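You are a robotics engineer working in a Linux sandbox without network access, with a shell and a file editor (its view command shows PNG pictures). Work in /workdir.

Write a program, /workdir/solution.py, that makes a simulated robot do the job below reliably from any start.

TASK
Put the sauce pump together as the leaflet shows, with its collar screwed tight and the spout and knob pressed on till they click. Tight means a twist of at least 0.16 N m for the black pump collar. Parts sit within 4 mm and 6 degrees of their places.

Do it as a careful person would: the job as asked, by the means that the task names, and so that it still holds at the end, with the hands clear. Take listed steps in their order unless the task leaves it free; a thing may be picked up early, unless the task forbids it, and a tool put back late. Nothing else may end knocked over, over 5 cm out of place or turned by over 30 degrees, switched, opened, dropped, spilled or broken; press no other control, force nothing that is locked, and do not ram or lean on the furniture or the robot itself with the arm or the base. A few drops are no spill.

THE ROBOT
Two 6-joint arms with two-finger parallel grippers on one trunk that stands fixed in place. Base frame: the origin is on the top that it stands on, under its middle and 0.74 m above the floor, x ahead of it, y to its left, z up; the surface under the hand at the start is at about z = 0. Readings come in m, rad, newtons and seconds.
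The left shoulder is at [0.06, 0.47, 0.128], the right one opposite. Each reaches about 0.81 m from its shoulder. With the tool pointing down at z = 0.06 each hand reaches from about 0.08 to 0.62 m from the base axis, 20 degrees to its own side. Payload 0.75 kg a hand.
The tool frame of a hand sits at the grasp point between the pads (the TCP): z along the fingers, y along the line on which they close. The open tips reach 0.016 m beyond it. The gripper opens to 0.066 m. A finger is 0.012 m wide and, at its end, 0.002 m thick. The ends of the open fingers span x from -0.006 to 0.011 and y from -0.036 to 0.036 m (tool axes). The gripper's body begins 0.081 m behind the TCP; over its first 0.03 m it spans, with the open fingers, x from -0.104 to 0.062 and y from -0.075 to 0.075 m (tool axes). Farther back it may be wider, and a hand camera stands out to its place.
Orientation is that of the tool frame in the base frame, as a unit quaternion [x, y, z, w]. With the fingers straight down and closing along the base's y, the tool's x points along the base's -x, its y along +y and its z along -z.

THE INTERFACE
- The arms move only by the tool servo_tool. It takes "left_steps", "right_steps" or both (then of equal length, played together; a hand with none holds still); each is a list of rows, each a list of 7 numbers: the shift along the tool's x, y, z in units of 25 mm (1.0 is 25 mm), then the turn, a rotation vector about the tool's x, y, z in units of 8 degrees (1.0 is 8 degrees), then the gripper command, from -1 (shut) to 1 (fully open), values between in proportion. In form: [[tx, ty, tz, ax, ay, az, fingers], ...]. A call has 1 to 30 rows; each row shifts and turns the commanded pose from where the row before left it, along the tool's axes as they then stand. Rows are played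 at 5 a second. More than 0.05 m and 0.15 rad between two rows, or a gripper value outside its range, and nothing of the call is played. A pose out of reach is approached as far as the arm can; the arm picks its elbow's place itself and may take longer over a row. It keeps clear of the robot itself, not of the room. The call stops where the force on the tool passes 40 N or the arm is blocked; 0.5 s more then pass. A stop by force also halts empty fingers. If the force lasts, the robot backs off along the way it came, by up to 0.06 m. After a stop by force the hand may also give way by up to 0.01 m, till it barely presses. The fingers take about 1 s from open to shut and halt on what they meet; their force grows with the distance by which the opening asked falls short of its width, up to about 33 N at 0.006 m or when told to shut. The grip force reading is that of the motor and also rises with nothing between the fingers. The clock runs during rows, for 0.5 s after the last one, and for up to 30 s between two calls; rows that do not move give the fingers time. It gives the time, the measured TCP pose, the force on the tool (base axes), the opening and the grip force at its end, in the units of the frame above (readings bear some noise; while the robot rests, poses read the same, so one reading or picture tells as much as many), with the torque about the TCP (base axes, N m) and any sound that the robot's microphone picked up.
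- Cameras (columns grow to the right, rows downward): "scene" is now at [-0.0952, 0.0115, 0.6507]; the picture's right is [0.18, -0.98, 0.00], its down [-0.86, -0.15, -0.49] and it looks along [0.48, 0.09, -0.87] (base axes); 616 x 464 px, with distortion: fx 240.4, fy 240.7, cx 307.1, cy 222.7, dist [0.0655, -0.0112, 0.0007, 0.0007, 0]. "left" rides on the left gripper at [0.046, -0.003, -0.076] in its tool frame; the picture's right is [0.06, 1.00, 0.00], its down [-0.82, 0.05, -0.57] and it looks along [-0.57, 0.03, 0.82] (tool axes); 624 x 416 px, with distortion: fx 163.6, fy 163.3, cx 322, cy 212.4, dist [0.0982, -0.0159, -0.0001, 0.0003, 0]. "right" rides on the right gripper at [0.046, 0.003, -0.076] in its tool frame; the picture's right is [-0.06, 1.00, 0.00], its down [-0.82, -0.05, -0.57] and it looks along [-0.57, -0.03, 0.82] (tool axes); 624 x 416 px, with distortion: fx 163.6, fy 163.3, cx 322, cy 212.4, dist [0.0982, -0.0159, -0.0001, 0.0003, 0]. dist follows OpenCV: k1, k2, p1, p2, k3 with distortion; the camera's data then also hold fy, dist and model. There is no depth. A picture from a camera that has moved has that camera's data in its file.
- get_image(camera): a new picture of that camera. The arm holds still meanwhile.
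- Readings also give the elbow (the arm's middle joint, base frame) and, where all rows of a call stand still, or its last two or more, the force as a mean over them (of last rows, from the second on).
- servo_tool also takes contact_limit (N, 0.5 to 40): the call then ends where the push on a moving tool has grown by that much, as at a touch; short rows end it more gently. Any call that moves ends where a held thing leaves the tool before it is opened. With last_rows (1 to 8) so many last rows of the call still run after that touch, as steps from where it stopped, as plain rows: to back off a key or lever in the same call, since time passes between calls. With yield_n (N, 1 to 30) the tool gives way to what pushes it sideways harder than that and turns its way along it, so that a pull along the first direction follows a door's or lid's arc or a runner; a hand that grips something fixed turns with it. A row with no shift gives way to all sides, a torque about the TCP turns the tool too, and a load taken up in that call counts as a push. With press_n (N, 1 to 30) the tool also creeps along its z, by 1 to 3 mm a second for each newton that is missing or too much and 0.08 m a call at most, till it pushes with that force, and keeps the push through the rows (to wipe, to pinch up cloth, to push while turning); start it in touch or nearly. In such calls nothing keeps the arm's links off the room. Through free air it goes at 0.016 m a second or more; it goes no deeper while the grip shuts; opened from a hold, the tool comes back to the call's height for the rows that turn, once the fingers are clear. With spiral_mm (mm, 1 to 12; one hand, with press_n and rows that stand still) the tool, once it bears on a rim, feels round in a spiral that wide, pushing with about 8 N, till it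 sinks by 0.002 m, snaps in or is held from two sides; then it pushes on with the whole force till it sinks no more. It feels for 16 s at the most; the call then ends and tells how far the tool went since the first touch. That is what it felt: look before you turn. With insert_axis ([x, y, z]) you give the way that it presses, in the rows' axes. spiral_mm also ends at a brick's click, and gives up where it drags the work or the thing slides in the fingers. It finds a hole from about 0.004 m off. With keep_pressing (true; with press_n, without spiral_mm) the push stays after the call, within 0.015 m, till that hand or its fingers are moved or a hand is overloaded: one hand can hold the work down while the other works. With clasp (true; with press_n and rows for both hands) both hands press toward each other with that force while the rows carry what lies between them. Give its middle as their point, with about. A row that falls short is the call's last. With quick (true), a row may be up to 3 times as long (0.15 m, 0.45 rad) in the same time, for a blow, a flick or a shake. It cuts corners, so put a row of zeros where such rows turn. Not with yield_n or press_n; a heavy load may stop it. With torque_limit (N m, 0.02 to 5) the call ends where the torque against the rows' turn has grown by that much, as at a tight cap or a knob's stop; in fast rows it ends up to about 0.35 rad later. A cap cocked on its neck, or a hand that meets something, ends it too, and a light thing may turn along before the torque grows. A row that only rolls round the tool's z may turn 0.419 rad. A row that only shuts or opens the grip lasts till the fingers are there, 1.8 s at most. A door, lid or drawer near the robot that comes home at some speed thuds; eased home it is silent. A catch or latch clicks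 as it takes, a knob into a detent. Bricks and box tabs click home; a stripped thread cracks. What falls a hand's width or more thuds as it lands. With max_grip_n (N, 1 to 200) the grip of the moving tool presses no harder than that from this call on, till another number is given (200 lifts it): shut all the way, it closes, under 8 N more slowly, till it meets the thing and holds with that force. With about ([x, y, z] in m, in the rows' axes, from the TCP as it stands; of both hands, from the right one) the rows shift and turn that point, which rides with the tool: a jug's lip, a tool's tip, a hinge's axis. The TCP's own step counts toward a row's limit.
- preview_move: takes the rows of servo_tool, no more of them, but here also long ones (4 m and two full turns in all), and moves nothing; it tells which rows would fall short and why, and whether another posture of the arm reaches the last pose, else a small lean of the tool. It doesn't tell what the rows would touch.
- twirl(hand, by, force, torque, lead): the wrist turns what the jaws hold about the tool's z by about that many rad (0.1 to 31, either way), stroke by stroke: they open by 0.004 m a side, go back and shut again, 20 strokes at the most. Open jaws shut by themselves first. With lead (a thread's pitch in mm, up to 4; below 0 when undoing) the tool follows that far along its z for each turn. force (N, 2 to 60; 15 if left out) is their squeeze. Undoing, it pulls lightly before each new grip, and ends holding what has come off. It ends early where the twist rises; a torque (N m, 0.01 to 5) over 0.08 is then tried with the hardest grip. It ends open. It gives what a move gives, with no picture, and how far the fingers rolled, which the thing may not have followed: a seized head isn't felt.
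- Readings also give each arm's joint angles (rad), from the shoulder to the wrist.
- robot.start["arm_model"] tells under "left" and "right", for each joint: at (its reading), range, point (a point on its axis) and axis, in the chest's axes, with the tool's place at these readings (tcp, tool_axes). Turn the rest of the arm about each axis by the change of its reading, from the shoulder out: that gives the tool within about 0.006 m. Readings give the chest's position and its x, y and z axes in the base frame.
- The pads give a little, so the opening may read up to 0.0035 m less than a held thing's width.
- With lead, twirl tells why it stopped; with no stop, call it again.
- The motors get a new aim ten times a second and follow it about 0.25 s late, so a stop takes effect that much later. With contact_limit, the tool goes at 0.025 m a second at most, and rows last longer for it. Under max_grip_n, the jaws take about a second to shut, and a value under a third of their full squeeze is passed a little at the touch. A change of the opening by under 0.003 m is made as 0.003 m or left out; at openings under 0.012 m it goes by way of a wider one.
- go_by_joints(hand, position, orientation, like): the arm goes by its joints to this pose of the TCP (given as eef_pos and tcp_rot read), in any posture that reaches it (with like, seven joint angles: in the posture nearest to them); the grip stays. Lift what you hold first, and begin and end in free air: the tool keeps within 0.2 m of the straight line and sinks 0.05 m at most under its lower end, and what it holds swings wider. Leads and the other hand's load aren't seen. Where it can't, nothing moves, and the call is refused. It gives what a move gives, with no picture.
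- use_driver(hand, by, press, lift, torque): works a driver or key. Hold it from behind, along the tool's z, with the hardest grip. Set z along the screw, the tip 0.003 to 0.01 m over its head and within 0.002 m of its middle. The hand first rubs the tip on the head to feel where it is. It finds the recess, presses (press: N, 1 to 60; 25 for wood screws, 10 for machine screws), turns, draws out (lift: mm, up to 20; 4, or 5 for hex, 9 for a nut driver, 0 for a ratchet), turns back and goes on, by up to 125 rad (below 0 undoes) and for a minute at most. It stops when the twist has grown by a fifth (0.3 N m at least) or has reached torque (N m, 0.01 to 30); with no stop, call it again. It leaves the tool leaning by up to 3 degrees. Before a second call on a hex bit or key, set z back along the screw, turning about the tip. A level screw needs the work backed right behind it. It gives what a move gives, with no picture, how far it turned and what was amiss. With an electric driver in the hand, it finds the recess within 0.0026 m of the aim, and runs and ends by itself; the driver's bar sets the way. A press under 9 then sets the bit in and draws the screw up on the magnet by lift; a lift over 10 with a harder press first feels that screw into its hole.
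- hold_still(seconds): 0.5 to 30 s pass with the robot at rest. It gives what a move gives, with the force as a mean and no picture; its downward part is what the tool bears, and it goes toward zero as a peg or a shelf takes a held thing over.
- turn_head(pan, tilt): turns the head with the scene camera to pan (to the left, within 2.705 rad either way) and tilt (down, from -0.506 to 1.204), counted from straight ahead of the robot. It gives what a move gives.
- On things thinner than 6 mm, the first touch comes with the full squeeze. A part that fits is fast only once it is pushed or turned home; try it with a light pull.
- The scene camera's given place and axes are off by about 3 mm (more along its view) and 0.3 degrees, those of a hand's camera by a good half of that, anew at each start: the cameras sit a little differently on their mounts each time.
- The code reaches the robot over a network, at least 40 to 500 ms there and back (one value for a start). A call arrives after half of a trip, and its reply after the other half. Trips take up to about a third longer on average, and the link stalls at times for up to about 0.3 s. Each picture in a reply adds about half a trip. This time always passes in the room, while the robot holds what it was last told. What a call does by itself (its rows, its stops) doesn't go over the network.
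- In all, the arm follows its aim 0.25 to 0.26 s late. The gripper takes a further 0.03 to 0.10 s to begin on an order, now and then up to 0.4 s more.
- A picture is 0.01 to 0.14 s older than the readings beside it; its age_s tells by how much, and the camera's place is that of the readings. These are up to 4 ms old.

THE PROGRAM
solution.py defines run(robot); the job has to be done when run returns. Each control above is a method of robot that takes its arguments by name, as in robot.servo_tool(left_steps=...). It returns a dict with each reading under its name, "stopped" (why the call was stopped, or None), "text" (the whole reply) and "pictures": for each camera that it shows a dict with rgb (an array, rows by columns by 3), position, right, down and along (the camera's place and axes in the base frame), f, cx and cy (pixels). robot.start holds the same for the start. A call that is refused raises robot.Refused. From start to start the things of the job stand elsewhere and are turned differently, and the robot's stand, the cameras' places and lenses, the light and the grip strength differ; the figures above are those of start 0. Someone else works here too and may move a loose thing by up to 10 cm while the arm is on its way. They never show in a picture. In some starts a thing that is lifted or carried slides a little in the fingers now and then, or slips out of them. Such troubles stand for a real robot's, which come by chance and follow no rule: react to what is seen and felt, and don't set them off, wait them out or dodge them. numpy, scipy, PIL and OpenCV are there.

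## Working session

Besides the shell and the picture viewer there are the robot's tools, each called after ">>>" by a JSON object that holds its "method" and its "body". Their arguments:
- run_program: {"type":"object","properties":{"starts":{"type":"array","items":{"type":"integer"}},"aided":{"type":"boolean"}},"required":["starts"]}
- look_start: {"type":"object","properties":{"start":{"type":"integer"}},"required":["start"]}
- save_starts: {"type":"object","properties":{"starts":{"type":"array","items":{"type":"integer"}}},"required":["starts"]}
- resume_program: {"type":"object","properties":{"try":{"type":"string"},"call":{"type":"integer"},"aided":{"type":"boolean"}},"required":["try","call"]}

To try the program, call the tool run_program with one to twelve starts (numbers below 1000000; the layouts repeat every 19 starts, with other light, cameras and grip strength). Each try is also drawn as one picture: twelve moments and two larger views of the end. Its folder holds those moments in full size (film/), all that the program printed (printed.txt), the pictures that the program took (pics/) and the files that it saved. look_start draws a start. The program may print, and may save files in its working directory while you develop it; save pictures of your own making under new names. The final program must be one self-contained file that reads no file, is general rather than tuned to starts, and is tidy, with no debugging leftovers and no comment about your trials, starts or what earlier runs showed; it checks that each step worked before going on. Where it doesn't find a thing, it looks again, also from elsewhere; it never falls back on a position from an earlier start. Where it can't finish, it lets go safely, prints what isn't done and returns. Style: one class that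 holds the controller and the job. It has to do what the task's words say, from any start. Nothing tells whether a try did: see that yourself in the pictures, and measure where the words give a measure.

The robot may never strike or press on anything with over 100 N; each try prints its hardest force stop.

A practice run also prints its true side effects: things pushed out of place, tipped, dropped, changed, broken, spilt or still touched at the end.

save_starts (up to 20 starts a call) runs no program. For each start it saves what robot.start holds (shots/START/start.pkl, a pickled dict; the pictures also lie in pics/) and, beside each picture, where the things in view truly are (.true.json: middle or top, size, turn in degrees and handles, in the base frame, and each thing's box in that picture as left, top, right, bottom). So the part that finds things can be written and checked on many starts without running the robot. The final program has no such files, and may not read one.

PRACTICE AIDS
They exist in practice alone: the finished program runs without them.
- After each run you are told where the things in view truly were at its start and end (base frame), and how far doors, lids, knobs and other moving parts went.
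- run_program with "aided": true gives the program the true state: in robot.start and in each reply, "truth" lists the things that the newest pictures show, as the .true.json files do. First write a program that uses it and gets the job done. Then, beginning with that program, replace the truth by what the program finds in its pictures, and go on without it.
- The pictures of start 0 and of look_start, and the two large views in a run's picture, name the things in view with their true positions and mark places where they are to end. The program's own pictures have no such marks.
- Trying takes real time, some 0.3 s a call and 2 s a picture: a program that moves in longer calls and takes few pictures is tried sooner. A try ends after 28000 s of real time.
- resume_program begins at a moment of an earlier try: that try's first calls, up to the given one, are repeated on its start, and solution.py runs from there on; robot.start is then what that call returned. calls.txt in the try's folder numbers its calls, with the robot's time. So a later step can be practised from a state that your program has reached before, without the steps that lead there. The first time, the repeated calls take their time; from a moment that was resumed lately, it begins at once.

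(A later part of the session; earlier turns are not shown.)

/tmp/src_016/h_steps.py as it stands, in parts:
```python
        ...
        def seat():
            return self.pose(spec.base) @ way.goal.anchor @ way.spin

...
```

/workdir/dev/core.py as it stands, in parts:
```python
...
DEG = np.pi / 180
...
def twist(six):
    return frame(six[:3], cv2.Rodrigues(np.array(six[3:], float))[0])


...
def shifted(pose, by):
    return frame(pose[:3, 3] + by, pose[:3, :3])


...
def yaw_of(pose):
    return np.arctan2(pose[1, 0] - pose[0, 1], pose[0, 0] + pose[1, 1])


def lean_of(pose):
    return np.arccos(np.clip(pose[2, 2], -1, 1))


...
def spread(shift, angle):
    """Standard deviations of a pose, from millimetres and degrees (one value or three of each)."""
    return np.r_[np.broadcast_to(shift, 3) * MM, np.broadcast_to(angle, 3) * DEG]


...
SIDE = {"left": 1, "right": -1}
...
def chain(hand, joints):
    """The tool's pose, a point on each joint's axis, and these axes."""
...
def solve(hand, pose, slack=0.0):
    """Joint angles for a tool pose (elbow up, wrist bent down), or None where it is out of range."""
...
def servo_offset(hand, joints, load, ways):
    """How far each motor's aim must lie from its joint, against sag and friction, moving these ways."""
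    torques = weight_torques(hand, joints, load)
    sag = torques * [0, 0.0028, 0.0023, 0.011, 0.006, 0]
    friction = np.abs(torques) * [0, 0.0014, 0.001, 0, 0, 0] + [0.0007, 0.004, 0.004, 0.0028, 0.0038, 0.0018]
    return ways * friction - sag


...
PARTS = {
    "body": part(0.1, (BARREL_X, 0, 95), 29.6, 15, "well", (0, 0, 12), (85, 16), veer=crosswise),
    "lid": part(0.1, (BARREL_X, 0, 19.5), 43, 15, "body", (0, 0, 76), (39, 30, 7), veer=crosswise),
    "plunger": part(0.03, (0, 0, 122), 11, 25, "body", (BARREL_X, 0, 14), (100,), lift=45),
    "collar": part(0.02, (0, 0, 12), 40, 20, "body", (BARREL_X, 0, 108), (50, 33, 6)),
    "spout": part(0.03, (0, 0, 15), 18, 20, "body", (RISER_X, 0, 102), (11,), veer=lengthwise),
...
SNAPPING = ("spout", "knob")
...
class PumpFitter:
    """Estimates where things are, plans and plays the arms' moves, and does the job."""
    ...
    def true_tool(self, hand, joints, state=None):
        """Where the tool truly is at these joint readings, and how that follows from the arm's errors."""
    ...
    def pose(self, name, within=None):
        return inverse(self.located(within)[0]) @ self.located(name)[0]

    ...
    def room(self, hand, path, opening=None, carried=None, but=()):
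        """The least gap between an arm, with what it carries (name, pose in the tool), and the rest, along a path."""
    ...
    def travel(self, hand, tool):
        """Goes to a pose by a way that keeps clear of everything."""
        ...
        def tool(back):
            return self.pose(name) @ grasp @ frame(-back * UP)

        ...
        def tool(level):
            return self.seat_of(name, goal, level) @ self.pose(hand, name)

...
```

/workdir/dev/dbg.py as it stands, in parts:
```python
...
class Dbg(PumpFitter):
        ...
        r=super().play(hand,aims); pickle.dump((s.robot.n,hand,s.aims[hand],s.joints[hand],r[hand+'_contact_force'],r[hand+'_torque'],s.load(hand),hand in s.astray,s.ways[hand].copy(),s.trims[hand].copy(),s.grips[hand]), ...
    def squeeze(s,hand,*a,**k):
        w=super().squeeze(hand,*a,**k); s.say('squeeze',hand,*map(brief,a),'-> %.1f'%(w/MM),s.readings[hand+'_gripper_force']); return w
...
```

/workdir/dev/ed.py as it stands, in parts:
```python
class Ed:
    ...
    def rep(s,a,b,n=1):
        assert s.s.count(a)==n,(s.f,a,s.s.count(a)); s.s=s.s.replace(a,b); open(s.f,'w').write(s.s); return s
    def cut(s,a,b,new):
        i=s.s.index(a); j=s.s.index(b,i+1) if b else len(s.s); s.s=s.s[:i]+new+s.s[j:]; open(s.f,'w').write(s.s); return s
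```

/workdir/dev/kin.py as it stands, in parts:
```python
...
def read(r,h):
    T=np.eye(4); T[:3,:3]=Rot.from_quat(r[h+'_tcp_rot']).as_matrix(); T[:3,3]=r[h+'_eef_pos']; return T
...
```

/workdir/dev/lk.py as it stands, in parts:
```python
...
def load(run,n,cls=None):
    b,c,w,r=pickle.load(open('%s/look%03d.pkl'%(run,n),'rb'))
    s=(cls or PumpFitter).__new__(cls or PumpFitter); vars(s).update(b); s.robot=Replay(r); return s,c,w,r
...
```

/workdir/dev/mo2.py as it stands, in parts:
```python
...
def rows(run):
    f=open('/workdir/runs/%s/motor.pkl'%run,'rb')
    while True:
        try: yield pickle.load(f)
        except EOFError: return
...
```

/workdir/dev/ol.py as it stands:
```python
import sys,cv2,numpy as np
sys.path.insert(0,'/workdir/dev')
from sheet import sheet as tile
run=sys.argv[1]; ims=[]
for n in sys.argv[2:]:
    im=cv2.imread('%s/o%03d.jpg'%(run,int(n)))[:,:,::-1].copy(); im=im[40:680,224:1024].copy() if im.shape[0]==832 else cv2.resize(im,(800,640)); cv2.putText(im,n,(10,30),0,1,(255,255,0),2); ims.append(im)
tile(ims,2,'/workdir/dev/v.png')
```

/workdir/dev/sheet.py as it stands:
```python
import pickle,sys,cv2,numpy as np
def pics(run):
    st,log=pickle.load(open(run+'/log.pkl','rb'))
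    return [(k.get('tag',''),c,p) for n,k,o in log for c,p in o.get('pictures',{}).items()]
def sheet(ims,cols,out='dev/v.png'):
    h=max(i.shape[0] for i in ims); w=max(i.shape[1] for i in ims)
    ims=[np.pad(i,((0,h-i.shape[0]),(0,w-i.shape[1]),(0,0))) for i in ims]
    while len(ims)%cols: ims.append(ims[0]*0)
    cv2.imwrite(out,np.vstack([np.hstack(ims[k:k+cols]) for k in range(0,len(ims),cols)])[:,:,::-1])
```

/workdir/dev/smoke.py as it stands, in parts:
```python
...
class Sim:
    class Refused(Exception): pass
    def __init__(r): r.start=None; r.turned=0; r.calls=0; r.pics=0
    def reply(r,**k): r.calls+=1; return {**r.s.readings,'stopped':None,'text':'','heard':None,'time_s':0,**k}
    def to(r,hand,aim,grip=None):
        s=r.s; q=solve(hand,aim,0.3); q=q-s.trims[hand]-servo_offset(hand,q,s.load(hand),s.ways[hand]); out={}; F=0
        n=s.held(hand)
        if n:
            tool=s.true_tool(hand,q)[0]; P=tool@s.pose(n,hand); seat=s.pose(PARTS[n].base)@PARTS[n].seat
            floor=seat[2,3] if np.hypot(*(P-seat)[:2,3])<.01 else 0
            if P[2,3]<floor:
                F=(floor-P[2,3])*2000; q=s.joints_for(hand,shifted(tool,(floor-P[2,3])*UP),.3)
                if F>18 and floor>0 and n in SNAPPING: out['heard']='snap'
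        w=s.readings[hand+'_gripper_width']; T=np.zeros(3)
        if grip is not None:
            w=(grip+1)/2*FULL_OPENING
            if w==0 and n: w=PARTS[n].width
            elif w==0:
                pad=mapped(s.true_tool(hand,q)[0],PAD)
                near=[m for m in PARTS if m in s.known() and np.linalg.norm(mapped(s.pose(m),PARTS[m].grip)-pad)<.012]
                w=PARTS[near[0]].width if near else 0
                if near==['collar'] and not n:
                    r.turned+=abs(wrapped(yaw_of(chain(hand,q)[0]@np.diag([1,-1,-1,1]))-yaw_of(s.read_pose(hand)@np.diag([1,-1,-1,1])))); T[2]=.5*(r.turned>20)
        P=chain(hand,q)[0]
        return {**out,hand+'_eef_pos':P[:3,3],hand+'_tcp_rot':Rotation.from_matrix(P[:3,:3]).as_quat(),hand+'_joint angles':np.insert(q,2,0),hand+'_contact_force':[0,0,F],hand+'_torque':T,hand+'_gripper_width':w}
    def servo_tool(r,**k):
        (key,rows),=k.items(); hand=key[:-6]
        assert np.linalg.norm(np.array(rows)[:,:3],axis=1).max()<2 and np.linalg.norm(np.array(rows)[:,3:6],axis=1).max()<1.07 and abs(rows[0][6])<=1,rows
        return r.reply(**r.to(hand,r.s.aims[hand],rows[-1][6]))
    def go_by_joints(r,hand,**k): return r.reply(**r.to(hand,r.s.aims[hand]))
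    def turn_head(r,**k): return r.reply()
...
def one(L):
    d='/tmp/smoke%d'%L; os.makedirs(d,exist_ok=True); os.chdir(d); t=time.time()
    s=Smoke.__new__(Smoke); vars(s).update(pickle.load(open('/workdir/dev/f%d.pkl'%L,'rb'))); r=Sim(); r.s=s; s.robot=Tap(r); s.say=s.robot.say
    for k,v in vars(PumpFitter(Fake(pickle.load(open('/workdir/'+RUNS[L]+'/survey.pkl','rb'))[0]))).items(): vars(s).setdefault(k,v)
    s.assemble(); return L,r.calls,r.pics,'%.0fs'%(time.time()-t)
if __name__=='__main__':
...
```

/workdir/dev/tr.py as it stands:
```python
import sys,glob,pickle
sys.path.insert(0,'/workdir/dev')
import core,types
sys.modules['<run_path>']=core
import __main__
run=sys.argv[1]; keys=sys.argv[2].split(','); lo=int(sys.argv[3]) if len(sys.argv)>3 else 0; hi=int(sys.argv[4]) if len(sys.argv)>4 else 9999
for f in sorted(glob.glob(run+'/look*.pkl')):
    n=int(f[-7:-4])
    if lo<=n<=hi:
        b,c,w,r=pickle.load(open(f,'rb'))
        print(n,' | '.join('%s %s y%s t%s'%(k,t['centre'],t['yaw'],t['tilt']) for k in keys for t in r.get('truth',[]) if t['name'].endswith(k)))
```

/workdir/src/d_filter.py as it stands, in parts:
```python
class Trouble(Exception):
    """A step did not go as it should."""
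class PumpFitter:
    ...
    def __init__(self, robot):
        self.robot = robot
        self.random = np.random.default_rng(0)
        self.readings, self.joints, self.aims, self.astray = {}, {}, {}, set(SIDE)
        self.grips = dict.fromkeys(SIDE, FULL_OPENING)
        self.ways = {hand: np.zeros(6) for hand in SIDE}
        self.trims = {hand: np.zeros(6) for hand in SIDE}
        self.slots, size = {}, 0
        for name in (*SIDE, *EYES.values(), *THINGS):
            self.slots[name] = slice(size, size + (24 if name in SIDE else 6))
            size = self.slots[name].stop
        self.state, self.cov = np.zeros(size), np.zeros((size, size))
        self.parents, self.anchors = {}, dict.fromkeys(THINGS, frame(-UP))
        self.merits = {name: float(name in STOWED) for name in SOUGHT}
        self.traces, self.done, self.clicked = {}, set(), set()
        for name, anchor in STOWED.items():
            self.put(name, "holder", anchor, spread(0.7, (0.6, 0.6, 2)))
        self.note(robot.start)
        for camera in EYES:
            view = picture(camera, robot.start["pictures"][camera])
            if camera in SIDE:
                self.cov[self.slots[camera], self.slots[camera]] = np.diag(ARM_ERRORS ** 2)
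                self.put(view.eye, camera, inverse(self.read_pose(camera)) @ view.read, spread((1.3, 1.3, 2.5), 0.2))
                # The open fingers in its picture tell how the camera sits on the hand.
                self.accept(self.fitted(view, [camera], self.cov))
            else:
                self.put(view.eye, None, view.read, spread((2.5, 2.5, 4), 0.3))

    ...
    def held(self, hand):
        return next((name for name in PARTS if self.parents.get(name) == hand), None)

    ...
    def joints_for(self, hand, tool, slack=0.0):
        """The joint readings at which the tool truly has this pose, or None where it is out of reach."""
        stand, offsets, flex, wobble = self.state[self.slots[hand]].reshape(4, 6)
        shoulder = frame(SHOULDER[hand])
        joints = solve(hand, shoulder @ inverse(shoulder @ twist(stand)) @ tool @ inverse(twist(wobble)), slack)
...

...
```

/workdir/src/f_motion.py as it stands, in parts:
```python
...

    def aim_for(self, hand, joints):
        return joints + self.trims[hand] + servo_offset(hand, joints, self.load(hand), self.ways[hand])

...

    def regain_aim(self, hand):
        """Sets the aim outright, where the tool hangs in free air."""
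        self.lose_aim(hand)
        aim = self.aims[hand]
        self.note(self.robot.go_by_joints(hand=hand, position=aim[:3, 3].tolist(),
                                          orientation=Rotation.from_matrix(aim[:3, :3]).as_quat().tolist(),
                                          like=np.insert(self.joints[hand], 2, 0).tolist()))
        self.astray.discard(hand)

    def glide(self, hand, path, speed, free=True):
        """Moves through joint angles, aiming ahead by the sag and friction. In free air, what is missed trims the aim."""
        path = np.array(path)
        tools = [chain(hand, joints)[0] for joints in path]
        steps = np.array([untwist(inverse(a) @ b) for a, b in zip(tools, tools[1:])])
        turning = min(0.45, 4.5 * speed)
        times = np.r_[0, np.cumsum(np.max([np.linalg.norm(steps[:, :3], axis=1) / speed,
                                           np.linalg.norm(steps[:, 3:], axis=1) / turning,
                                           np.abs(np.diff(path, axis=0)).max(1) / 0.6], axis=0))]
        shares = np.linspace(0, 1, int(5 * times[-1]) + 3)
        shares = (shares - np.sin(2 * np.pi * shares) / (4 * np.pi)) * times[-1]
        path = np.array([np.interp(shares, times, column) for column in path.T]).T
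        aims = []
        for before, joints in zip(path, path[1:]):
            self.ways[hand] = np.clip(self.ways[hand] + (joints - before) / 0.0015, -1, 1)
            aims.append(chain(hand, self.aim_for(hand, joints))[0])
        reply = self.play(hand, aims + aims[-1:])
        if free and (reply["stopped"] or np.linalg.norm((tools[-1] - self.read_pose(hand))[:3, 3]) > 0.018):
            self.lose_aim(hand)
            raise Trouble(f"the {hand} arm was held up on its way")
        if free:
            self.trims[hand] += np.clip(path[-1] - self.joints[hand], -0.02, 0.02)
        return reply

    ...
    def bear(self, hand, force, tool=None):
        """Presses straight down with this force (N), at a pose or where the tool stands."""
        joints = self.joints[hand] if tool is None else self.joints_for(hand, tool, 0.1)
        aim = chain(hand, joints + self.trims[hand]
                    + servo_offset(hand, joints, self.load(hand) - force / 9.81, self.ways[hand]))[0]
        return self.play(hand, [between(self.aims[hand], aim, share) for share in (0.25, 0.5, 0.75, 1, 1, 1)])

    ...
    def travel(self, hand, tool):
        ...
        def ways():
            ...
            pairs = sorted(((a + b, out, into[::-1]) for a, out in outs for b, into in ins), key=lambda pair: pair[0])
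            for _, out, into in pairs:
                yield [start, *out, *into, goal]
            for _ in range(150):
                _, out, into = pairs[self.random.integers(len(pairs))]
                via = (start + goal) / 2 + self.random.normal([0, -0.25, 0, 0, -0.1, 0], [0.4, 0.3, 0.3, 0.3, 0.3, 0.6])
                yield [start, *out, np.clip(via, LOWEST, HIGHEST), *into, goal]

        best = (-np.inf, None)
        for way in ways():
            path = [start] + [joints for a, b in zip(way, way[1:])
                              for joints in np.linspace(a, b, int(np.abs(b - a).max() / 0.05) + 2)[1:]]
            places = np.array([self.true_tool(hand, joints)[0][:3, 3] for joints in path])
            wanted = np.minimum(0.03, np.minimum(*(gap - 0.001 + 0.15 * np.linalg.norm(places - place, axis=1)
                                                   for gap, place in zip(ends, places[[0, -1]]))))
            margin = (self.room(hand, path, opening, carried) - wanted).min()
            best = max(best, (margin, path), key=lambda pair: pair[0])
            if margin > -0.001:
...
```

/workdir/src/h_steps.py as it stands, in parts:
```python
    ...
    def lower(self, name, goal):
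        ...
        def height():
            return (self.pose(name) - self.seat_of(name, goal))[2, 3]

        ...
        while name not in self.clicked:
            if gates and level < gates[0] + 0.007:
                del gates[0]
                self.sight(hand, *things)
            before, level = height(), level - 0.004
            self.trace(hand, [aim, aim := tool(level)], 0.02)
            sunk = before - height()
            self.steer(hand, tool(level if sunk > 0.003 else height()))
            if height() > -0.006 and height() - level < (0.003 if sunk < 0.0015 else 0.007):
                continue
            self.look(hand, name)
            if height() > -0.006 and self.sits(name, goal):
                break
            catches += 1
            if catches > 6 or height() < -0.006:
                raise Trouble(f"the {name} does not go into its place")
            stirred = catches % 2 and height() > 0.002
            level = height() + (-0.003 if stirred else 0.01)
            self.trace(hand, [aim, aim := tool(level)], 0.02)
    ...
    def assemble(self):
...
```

View /workdir/dev/v.png

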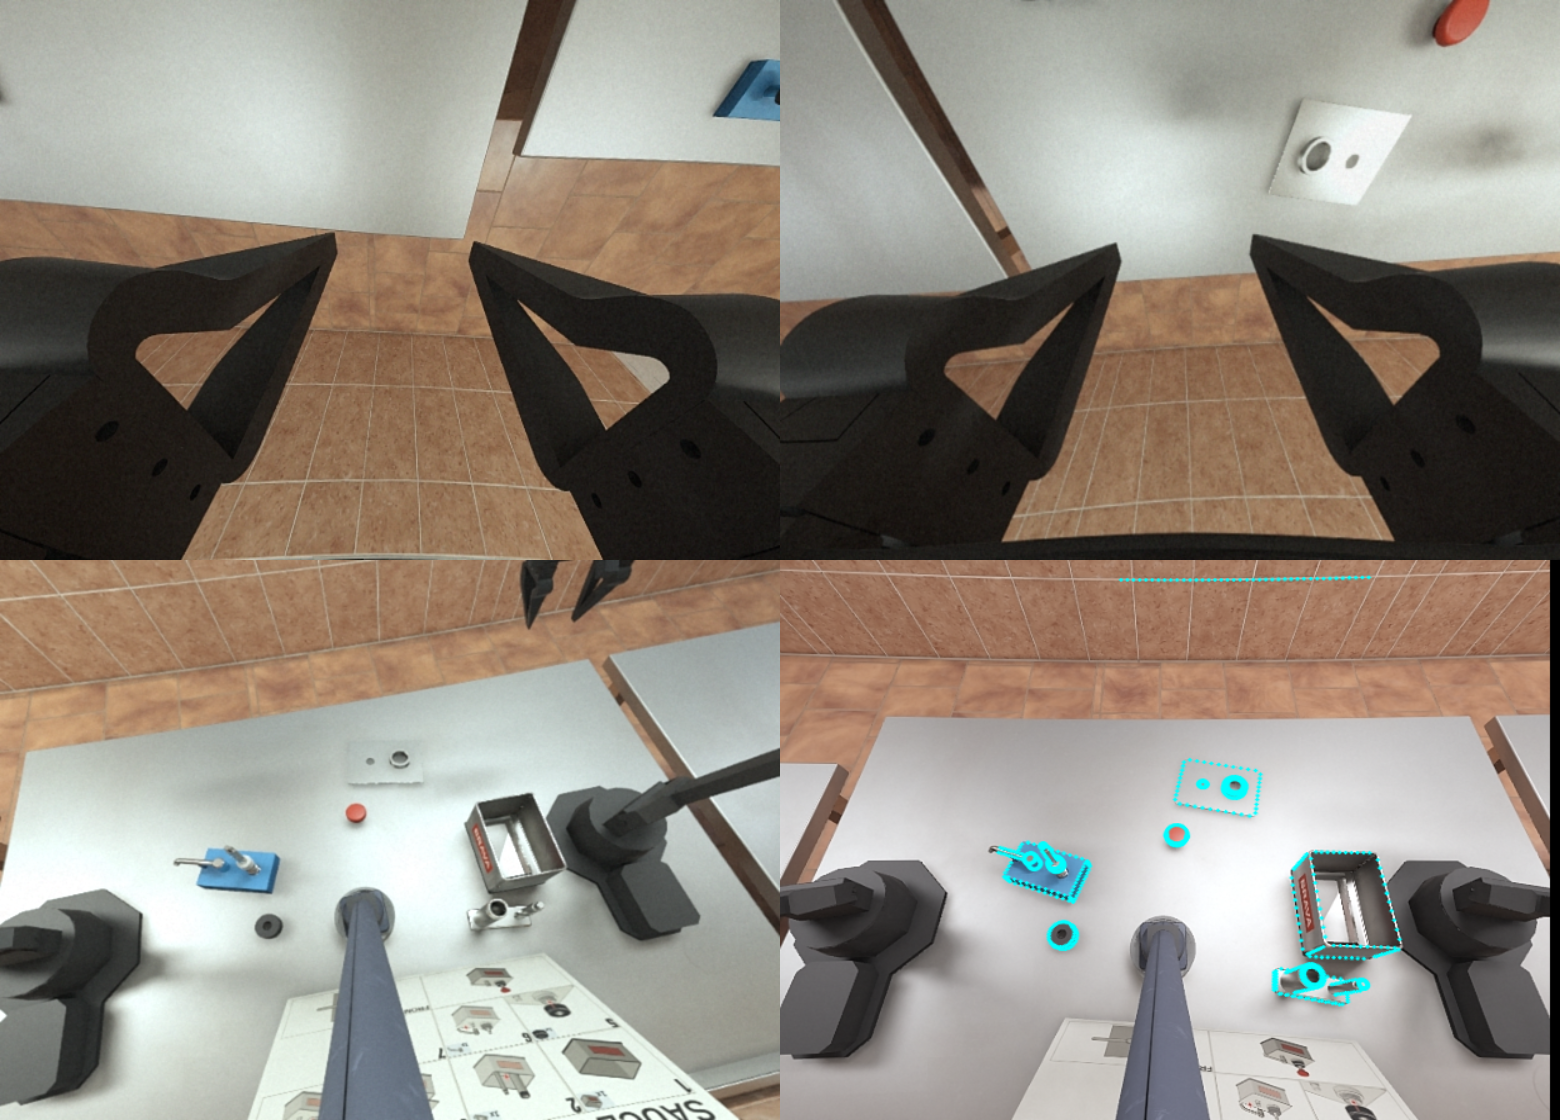

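```bash
cd /workdir && python3 dev/tr.py runs/018_start9 body,well 40 130 | head -12; python3 dev/ol.py runs/018_start9 47 50 54 73 82 126
```

```text
40 body [-0.05, -0.223, 0.057] y-98.0 t0 | well [0.069, -0.277, 0.048] y-1.0 t0
42 body [-0.05, -0.223, 0.057] y-98.0 t0 | well [0.069, -0.277, 0.048] y-1.0 t0
44 body [-0.05, -0.223, 0.057] y-98.0 t0 | well [0.069, -0.277, 0.048] y-1.0 t0
47 body [-0.048, -0.224, 0.086] y-98.0 t0 | well [0.069, -0.277, 0.048] y-1.0 t0
50 body [0.071, -0.301, 0.182] y-170.0 t33 | well [0.069, -0.277, 0.048] y-1.0 t0
54 body [0.068, -0.302, 0.17] y-170.0 t34 | well [0.069, -0.277, 0.048] y-1.0 t0
73 body [0.068, -0.288, 0.108] y-166.0 t3 | well [0.069, -0.277, 0.048] y-1.0 t0
82 body [0.068, -0.287, 0.082] y-166.0 t4 | well [0.069, -0.277, 0.048] y-1.0 t0
85 body [0.07, -0.29, 0.09] y-165.0 t4 | well [0.069, -0.277, 0.048] y-1.0 t0
89 body [0.069, -0.286, 0.081] y-164.0 t5 | well [0.069, -0.277, 0.048] y-1.0 t0
92 body [0.07, -0.29, 0.089] y-163.0 t3 | well [0.069, -0.277, 0.048] y-1.0 t0
96 body [0.069, -0.287, 0.081] y-163.0 t5 | well [0.069, -0.277, 0.048] y-1.0 t0
```

View /workdir/dev/v.png

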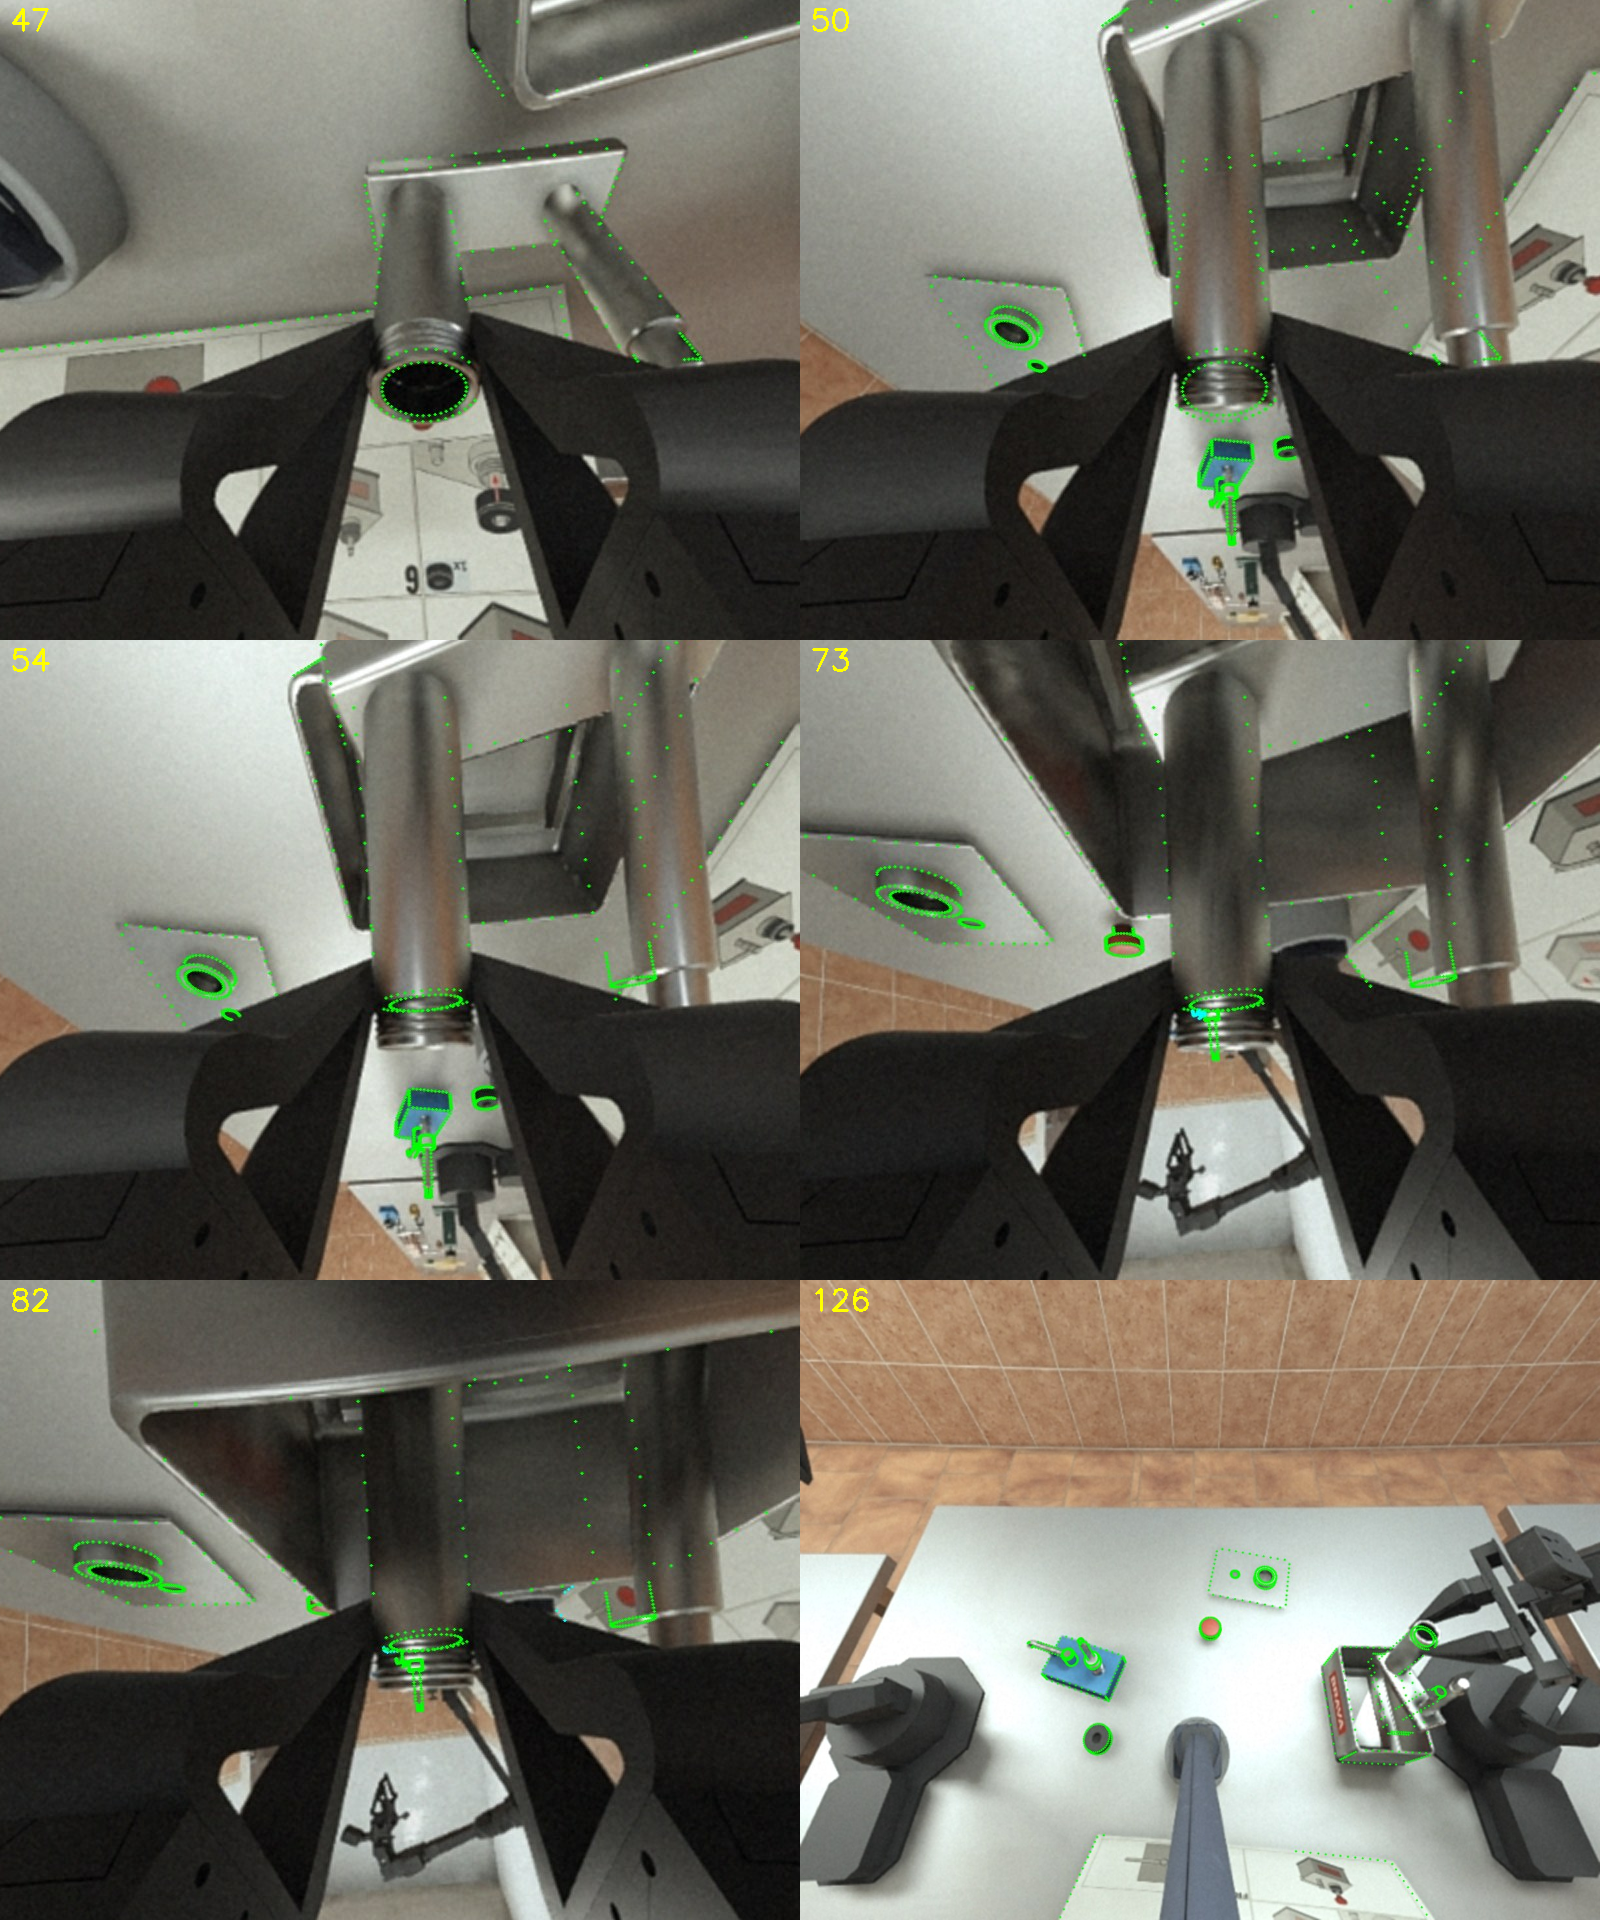

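```bash
cd /workdir && cat dev/lk.py; cat > dev/p1.py <<'E'
exec(open('/workdir/dev/lk.py').read())
d=pickle.load(open('/workdir/runs/018_start9/look050.pkl','rb'))[0]
s=PumpFitter.__new__(PumpFitter); vars(s).update(pickle.load(open('/workdir/runs/018_start9/state047.pkl','rb')))
hand='right'; tool=PumpFitter.__new__(PumpFitter); vars(tool).update(d); goal=tool.pose(hand)
def glide(hand,path,speed,free=True):
    c=('body',s.pose('body',hand))
    r=s.room(hand,path,0.03,c); r0=s.room(hand,path,0.03,None,but=['body'])
    for q,a,b in zip(path,r,r0):
        T=s.true_tool(hand,q)[0]; P=T@c[1]; print(np.round(q,2),np.round(P[:3,3]*1e3),'lean %.0f yaw %.0f'%(lean_of(P)/DEG,yaw_of(P)/DEG),'%.1f %.1f'%(a*1e3,b*1e3))
s.glide=glide; t=time.time(); s.travel(hand,goal); print(time.time()-t)
E
python3 dev/p1.py; ls runs/018_start9/film
```

```text
import sys,glob,pickle,importlib
sys.path.insert(0,'/workdir/dev')
exec(open('/workdir/dev/core.py').read()); exec(open('/workdir/dev/tools.py').read())
from sheet import sheet as tile
class Replay:
    def __init__(s,r): s.r=r
    def get_image(s,camera): return s.r
def load(run,n,cls=None):
    b,c,w,r=pickle.load(open('%s/look%03d.pkl'%(run,n),'rb'))
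    s=(cls or PumpFitter).__new__(cls or PumpFitter); vars(s).update(b); s.robot=Replay(r); return s,c,w,r
def looks(run): return sorted(int(f.split('look')[-1][:-4]) for f in glob.glob(run+'/look*.pkl'))
def crop(s,v,name,k=5,size=500,marks=True):
    P=mapped(inverse(s.pose(v.eye))@s.pose(name),SHAPES[name].skin); u=pixels(v,P); c=(u.min(0)+u.max(0))/2; k=min(k*2,size*0.85/max(np.ptp(u,axis=0)))
    M=np.array([[k,0,size/2-k*c[0]],[0,k,size/2-k*c[1]]]); im=cv2.warpAffine(v.rgb.astype(np.uint8),M,(size,size),flags=cv2.INTER_CUBIC)
    if marks:
        m=s.marks(v,[name],s.state)
        if len(m.points):
            for p in s.projected(v,m,s.state).places: cv2.circle(im,tuple(int(a) for a in np.round((M@[*p,1])*8)),10,(0,255,0),-1,cv2.LINE_AA,3)
    return im
[ 1.76 -0.21  2.15  0.25  1.16 -1.35] [ -47. -225.   28.] lean 1 yaw -99 24.8 33.8
[ 1.76 -0.24  2.13  0.27  1.14 -1.3 ] [ -59. -211.   45.] lean 4 yaw -102 34.8 45.6
[ 1.77 -0.28  2.11  0.29  1.13 -1.25] [ -70. -199.   63.] lean 8 yaw -105 43.0 56.2
[ 1.77 -0.31  2.09  0.32  1.11 -1.2 ] [ -81. -188.   83.] lean 11 yaw -108 47.0 74.2
[ 1.78 -0.35  2.07  0.34  1.1  -1.15] [ -92. -178.  104.] lean 15 yaw -110 46.1 88.8
[ 1.78 -0.38  2.05  0.36  1.08 -1.1 ] [-102. -169.  127.] lean 19 yaw -113 45.9 88.2
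[ 1.79 -0.42  2.03  0.38  1.07 -1.05] [-113. -162.  151.] lean 22 yaw -116 46.8 87.5
[ 1.79 -0.45  2.    0.4   1.05 -1.  ] [-123. -157.  176.] lean 26 yaw -118 49.1 86.7
[ 1.8  -0.49  1.98  0.42  1.04 -0.95] [-132. -153.  202.] lean 30 yaw -121 52.7 85.7
[ 1.8  -0.52  1.96  0.45  1.02 -0.9 ] [-141. -151.  229.] lean 34 yaw -123 57.7 84.6
[ 1.81 -0.56  1.94  0.47  1.   -0.85] [-149. -151.  257.] lean 37 yaw -126 64.2 83.4
[ 1.81 -0.59  1.92  0.49  0.99 -0.8 ] [-157. -153.  285.] lean 41 yaw -128 72.0 82.1
[ 1.82 -0.63  1.9   0.51  0.97 -0.75] [-164. -157.  314.] lean 45 yaw -130 80.7 80.7
[ 1.82 -0.66  1.88  0.53  0.96 -0.7 ] [-170. -163.  344.] lean 49 yaw -132 79.1 79.1
[ 1.77 -0.67  1.9   0.49  1.01 -0.67] [-148. -162.  323.] lean 45 yaw -135 78.9 78.9
[ 1.72 -0.67  1.92  0.45  1.06 -0.64] [-125. -163.  302.] lean 41 yaw -139 78.7 78.7
[ 1.67 -0.68  1.93  0.42  1.1  -0.61] [-103. -166.  283.] lean 37 yaw -143 78.5 78.5
[ 1.62 -0.68  1.95  0.38  1.15 -0.57] [ -80. -171.  264.] lean 33 yaw -147 78.3 78.3
[ 1.57 -0.69  1.97  0.34  1.2  -0.54] [ -57. -179.  246.] lean 29 yaw -151 78.1 78.1
[ 1.52 -0.69  1.99  0.3   1.25 -0.51] [ -35. -189.  229.] lean 25 yaw -155 77.9 77.9
[ 1.47 -0.69  2.01  0.26  1.3  -0.47] [ -14. -200.  214.] lean 21 yaw -159 77.7 77.7
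[ 1.43 -0.7   2.02  0.22  1.34 -0.44] [   7. -214.  200.] lean 17 yaw -164 77.4 77.4
[ 1.38 -0.7   2.04  0.18  1.39 -0.41] [  25. -230.  186.] lean 13 yaw -168 77.2 77.2
[ 1.33 -0.71  2.06  0.14  1.44 -0.37] [  43. -248.  175.] lean 9 yaw -173 76.6 77.0
[ 1.28 -0.71  2.08  0.11  1.49 -0.34] [  58. -267.  164.] lean 4 yaw -177 67.5 76.8
[ 1.23 -0.72  2.1   0.07  1.54 -0.31] [  72. -287.  155.] lean 0 yaw 178 59.8 76.6
[ 1.23 -0.71  2.13  0.07  1.5  -0.3 ] [  72. -285.  145.] lean 0 yaw 178 50.1 76.7
[ 1.24 -0.71  2.16  0.06  1.47 -0.3 ] [  72. -282.  136.] lean 0 yaw 178 40.4 76.8
[ 1.25 -0.71  2.19  0.06  1.43 -0.3 ] [  72. -279.  126.] lean 0 yaw 178 30.8 77.1
[ 1.25 -0.7   2.22  0.06  1.4  -0.29] [  72. -277.  116.] lean 0 yaw 178 21.2 77.4
[ 1.25 -0.7   2.22  0.06  1.4  -0.29] [  72. -277.  116.] lean 0 yaw 178 21.2 77.4
11.240317106246948
00_0s.png
01_59s.png
02_124s.png
03_232s.png
04_444s.png
05_681s.png
06_817s.png
07_990s.png
08_1305s.png
09_1605s.png
10_1758s.png
11_1974s.png
```

```bash
cd /workdir && python3 - <<'E'
exec(open('dev/ed.py').read())
e=Ed('src/f_motion.py')
e.cut("    def aim_for(self","    def regain_aim",'''    def aim_for(self, hand, joints, force=0.0):
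        """The aim that holds the joints at these angles against sag and friction, pressing down with a force (N).
        The friction turns round wherever a joint's way does."""
        wish = joints + self.trims[hand]
        if not force:
            self.ways[hand] = np.clip(self.ways[hand] + (wish - self.wishes.get(hand, wish)) / 0.0015, -1, 1)
        self.wishes[hand] = wish
        return chain(hand, wish + servo_offset(hand, joints, self.load(hand) - force / 9.81, self.ways[hand]))[0]

    def lose_aim(self, hand):
        """After the robot has moved the aim by itself, it is known only roughly."""
        self.astray.add(hand)
        self.ways[hand][:] = self.trims[hand][:] = 0
        self.wishes[hand] = self.joints[hand]
        self.aims[hand] = self.aim_for(hand, self.joints[hand])

''')
e.rep("(wish - self.wishes.get(hand, wish))","(wish - self.wishes[hand])")
e.rep('''        aims = []
        for before, joints in zip(path, path[1:]):
            self.ways[hand] = np.clip(self.ways[hand] + (joints - before) / 0.0015, -1, 1)
            aims.append(chain(hand, self.aim_for(hand, joints))[0])
''','''        aims = [self.aim_for(hand, joints) for joints in path[1:]]
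''')
e.rep('''        joints = self.joints[hand] if tool is None else self.joints_for(hand, tool, 0.1)
        aim = chain(hand, joints + self.trims[hand]
                    + servo_offset(hand, joints, self.load(hand) - force / 9.81, self.ways[hand]))[0]
''','''        aim = self.aim_for(hand, self.joints[hand] if tool is None else self.joints_for(hand, tool, 0.1), force)
''')
e.rep("def aim_for(self, hand, joints, force=0.0):","def aim_for(self, hand, joints, force=None):")
e.rep("        if not force:\n","        if force is None:\n")
e.rep("self.load(hand) - force / 9.81","self.load(hand) - (force or 0) / 9.81")
e.cut("        best = (-np.inf, None)\n        for way in ways()","    def squeeze",'''        best = (np.inf, None)
        for count, way in enumerate(ways()):
            path = [start] + [joints for a, b in zip(way, way[1:])
                              for joints in np.linspace(a, b, int(np.abs(b - a).max() / 0.05) + 2)[1:]]
            tools = np.array([self.true_tool(hand, joints)[0] for joints in path])
            wanted = np.min([gap - 0.001 + 0.15 * np.linalg.norm((tools - end)[:, :3, 3], axis=1)
                             for gap, end in zip(ends, tools[[0, -1]])], axis=0).clip(None, 0.03)
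            shortfall = ((wanted - self.room(hand, path, opening, carried)) / (wanted.clip(0) + 0.004)).max()
            if name:
                # A part that is carried aslant may swing in the fingers.
                leans = [lean_of(tool @ carried[1]) for tool in tools]
                shortfall = max(shortfall, min(0.8, (max(leans) - max(leans[0], leans[-1]) - 10 * DEG) / (25 * DEG)))
            best = min(best, (shortfall, path), key=lambda pair: pair[0])
            if best[0] < min(0.05 + 0.01 * count, 0.5):
                break
        if best[0] > 0.85:
            raise Trouble(f"no clear way was found for the {hand} arm")
        self.glide(hand, best[1], 0.1 if name else 0.14)

''')
e=Ed('src/d_filter.py')
e.rep("self.readings, self.joints, self.aims, self.astray = {}, {}, {}, set(SIDE)","self.readings, self.joints, self.wishes, self.aims, self.astray = {}, {}, {}, {}, set(SIDE)")
e=Ed('src/h_steps.py')
e.rep('''            if height() > -0.006 and height() - level < (0.003 if sunk < 0.0015 else 0.007):
                continue
''','''            # The arm itself may stick for a step, so a stall counts only after two, except at the seat.
            if height() > -0.006 and height() - level < (0.011 if sunk > 0.0015 else 0.007 if height() > 0.003 else 0.003):
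                continue
''')
E
python3 - <<'E'
exec(open('/workdir/dev/ed.py').read())
e=Ed('dev/smoke.py')
e.cut("    def to(r,hand","        w=s.readings",'''    def step(r,hand,aim,first):
        s=r.s; a=solve(hand,shifted(aim,r.noise),0.5)
        if a is None: return 0
        q0=r.q.get(hand,s.joints[hand]); n=s.held(hand)
        def rest(F):
            lo,hi=(a-r.k[0]*servo_offset(hand,q0,s.load(hand)-F/9.81,0)-r.k[1]*(servo_offset(hand,q0,s.load(hand),w)-servo_offset(hand,q0,s.load(hand),0)) for w in (1,-1))
            return np.clip(q0,lo,hi)
        F=0; q=rest(0)
        if n:
            inhand=s.pose(n,hand); seat=s.pose(PARTS[n].base)@PARTS[n].seat
            P=s.true_tool(hand,q)[0]@inhand; floor=seat[2,3] if np.hypot(*(P-seat)[:2,3])<.01 else 0
            if floor and first:
                h=P[2,3]-floor
                if h<PARTS[n].gates[0]+.004: r.lat.append(np.hypot(*(P-seat)[:2,3]))
            while (s.true_tool(hand,q)[0]@inhand)[2,3]<floor and F<60: F+=1; q=rest(F)
            if F>20 and floor>0 and n in SNAPPING: r.out['heard']='snap'
        r.q[hand]=q; r.maxF=max(r.maxF,F); return F
    def to(r,hand,aims,grip=None):
        s=r.s; out=r.out={}; r.noise=r.rng.normal(0,.0005,3); n=s.held(hand)
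        for k,aim in enumerate(aims): F=r.step(hand,aim,k==len(aims)-1)
        q=r.q[hand]
''')
e.rep("r.calls=0; r.pics=0","r.calls=0; r.pics=0; r.q={}; r.rng=np.random.default_rng(); r.k=r.rng.uniform([[.85],[.7]],[[1.15],[1.3]],(2,6)); r.aim={}; r.lat=[]; r.maxF=0")
e.rep("        return r.reply(**r.to(hand,r.s.aims[hand],rows[-1][6]))","""        aims=[]
        for row in rows: r.aim[hand]=r.aim[hand]@twist(np.array(row[:6])*spread(25,8)); aims.append(r.aim[hand])
        return r.reply(**r.to(hand,aims,rows[-1][6]))""")
e.rep("    def go_by_joints(r,hand,**k): return r.reply(**r.to(hand,r.s.aims[hand]))","    def go_by_joints(r,hand,**k): r.aim[hand]=r.s.aims[hand]; return r.reply(**r.to(hand,[r.aim[hand]]))")
e.rep("return L,r.calls,r.pics,'%.0fs'%(time.time()-t)","return L,r.calls,r.pics,'%.0fs'%(time.time()-t),'lat',np.round(np.percentile(r.lat,[50,90,100])*1e3,1),'F',r.maxF,'stirs',open('log.txt').read().count('stir ')")
e.rep("    s.assemble(); return","    s.astray=set(SIDE); s.assemble(); return")
E
dev/build.sh dev/tools.py dev/dbg.py dev/x2.py; time python3 dev/smoke.py 0 2 3 9 10 11
```

```text
(0, 464, 123, '16s', 'lat', array([0.8, 2.2, 6.7]), 'F', 32, 'stirs', 0)
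(2, 350, 93, '14s', 'lat', array([0.8, 2.6, 4.5]), 'F', 23, 'stirs', 0)
(3, 318, 85, '15s', 'lat', array([0.6, 1.6, 4.5]), 'F', 25, 'stirs', 0)
(9, 479, 150, '25s', 'lat', array([0.9, 2.5, 4.5]), 'F', 23, 'stirs', 0)
(10, 363, 100, '13s', 'lat', array([0.8, 1.8, 4.7]), 'F', 24, 'stirs', 0)
(11, 343, 92, '12s', 'lat', array([0.9, 2.2, 5.5]), 'F', 29, 'stirs', 0)
Setback: the plunger does not go into its place
Setback: the plunger does not go into its place
The pump is assembled.
Setback: the body does not go into its place
Setback: the body does not go into its place
Setback: the body does not go into its place
Setback: the body does not go into its place
Setback: the body does not go into its place
Setback: the body does not go into its place
Setback: the body does not go into its place
Setback: the body does not go into its place
Not done: body, lid, plunger, collar, tightening, spout, knob
The pump is assembled.
The pump is assembled.
Setback: the fingers missed the collar
The pump is assembled.
The pump is assembled.
real	0m53.356s
user	1m33.403s
sys	0m0.417s
```

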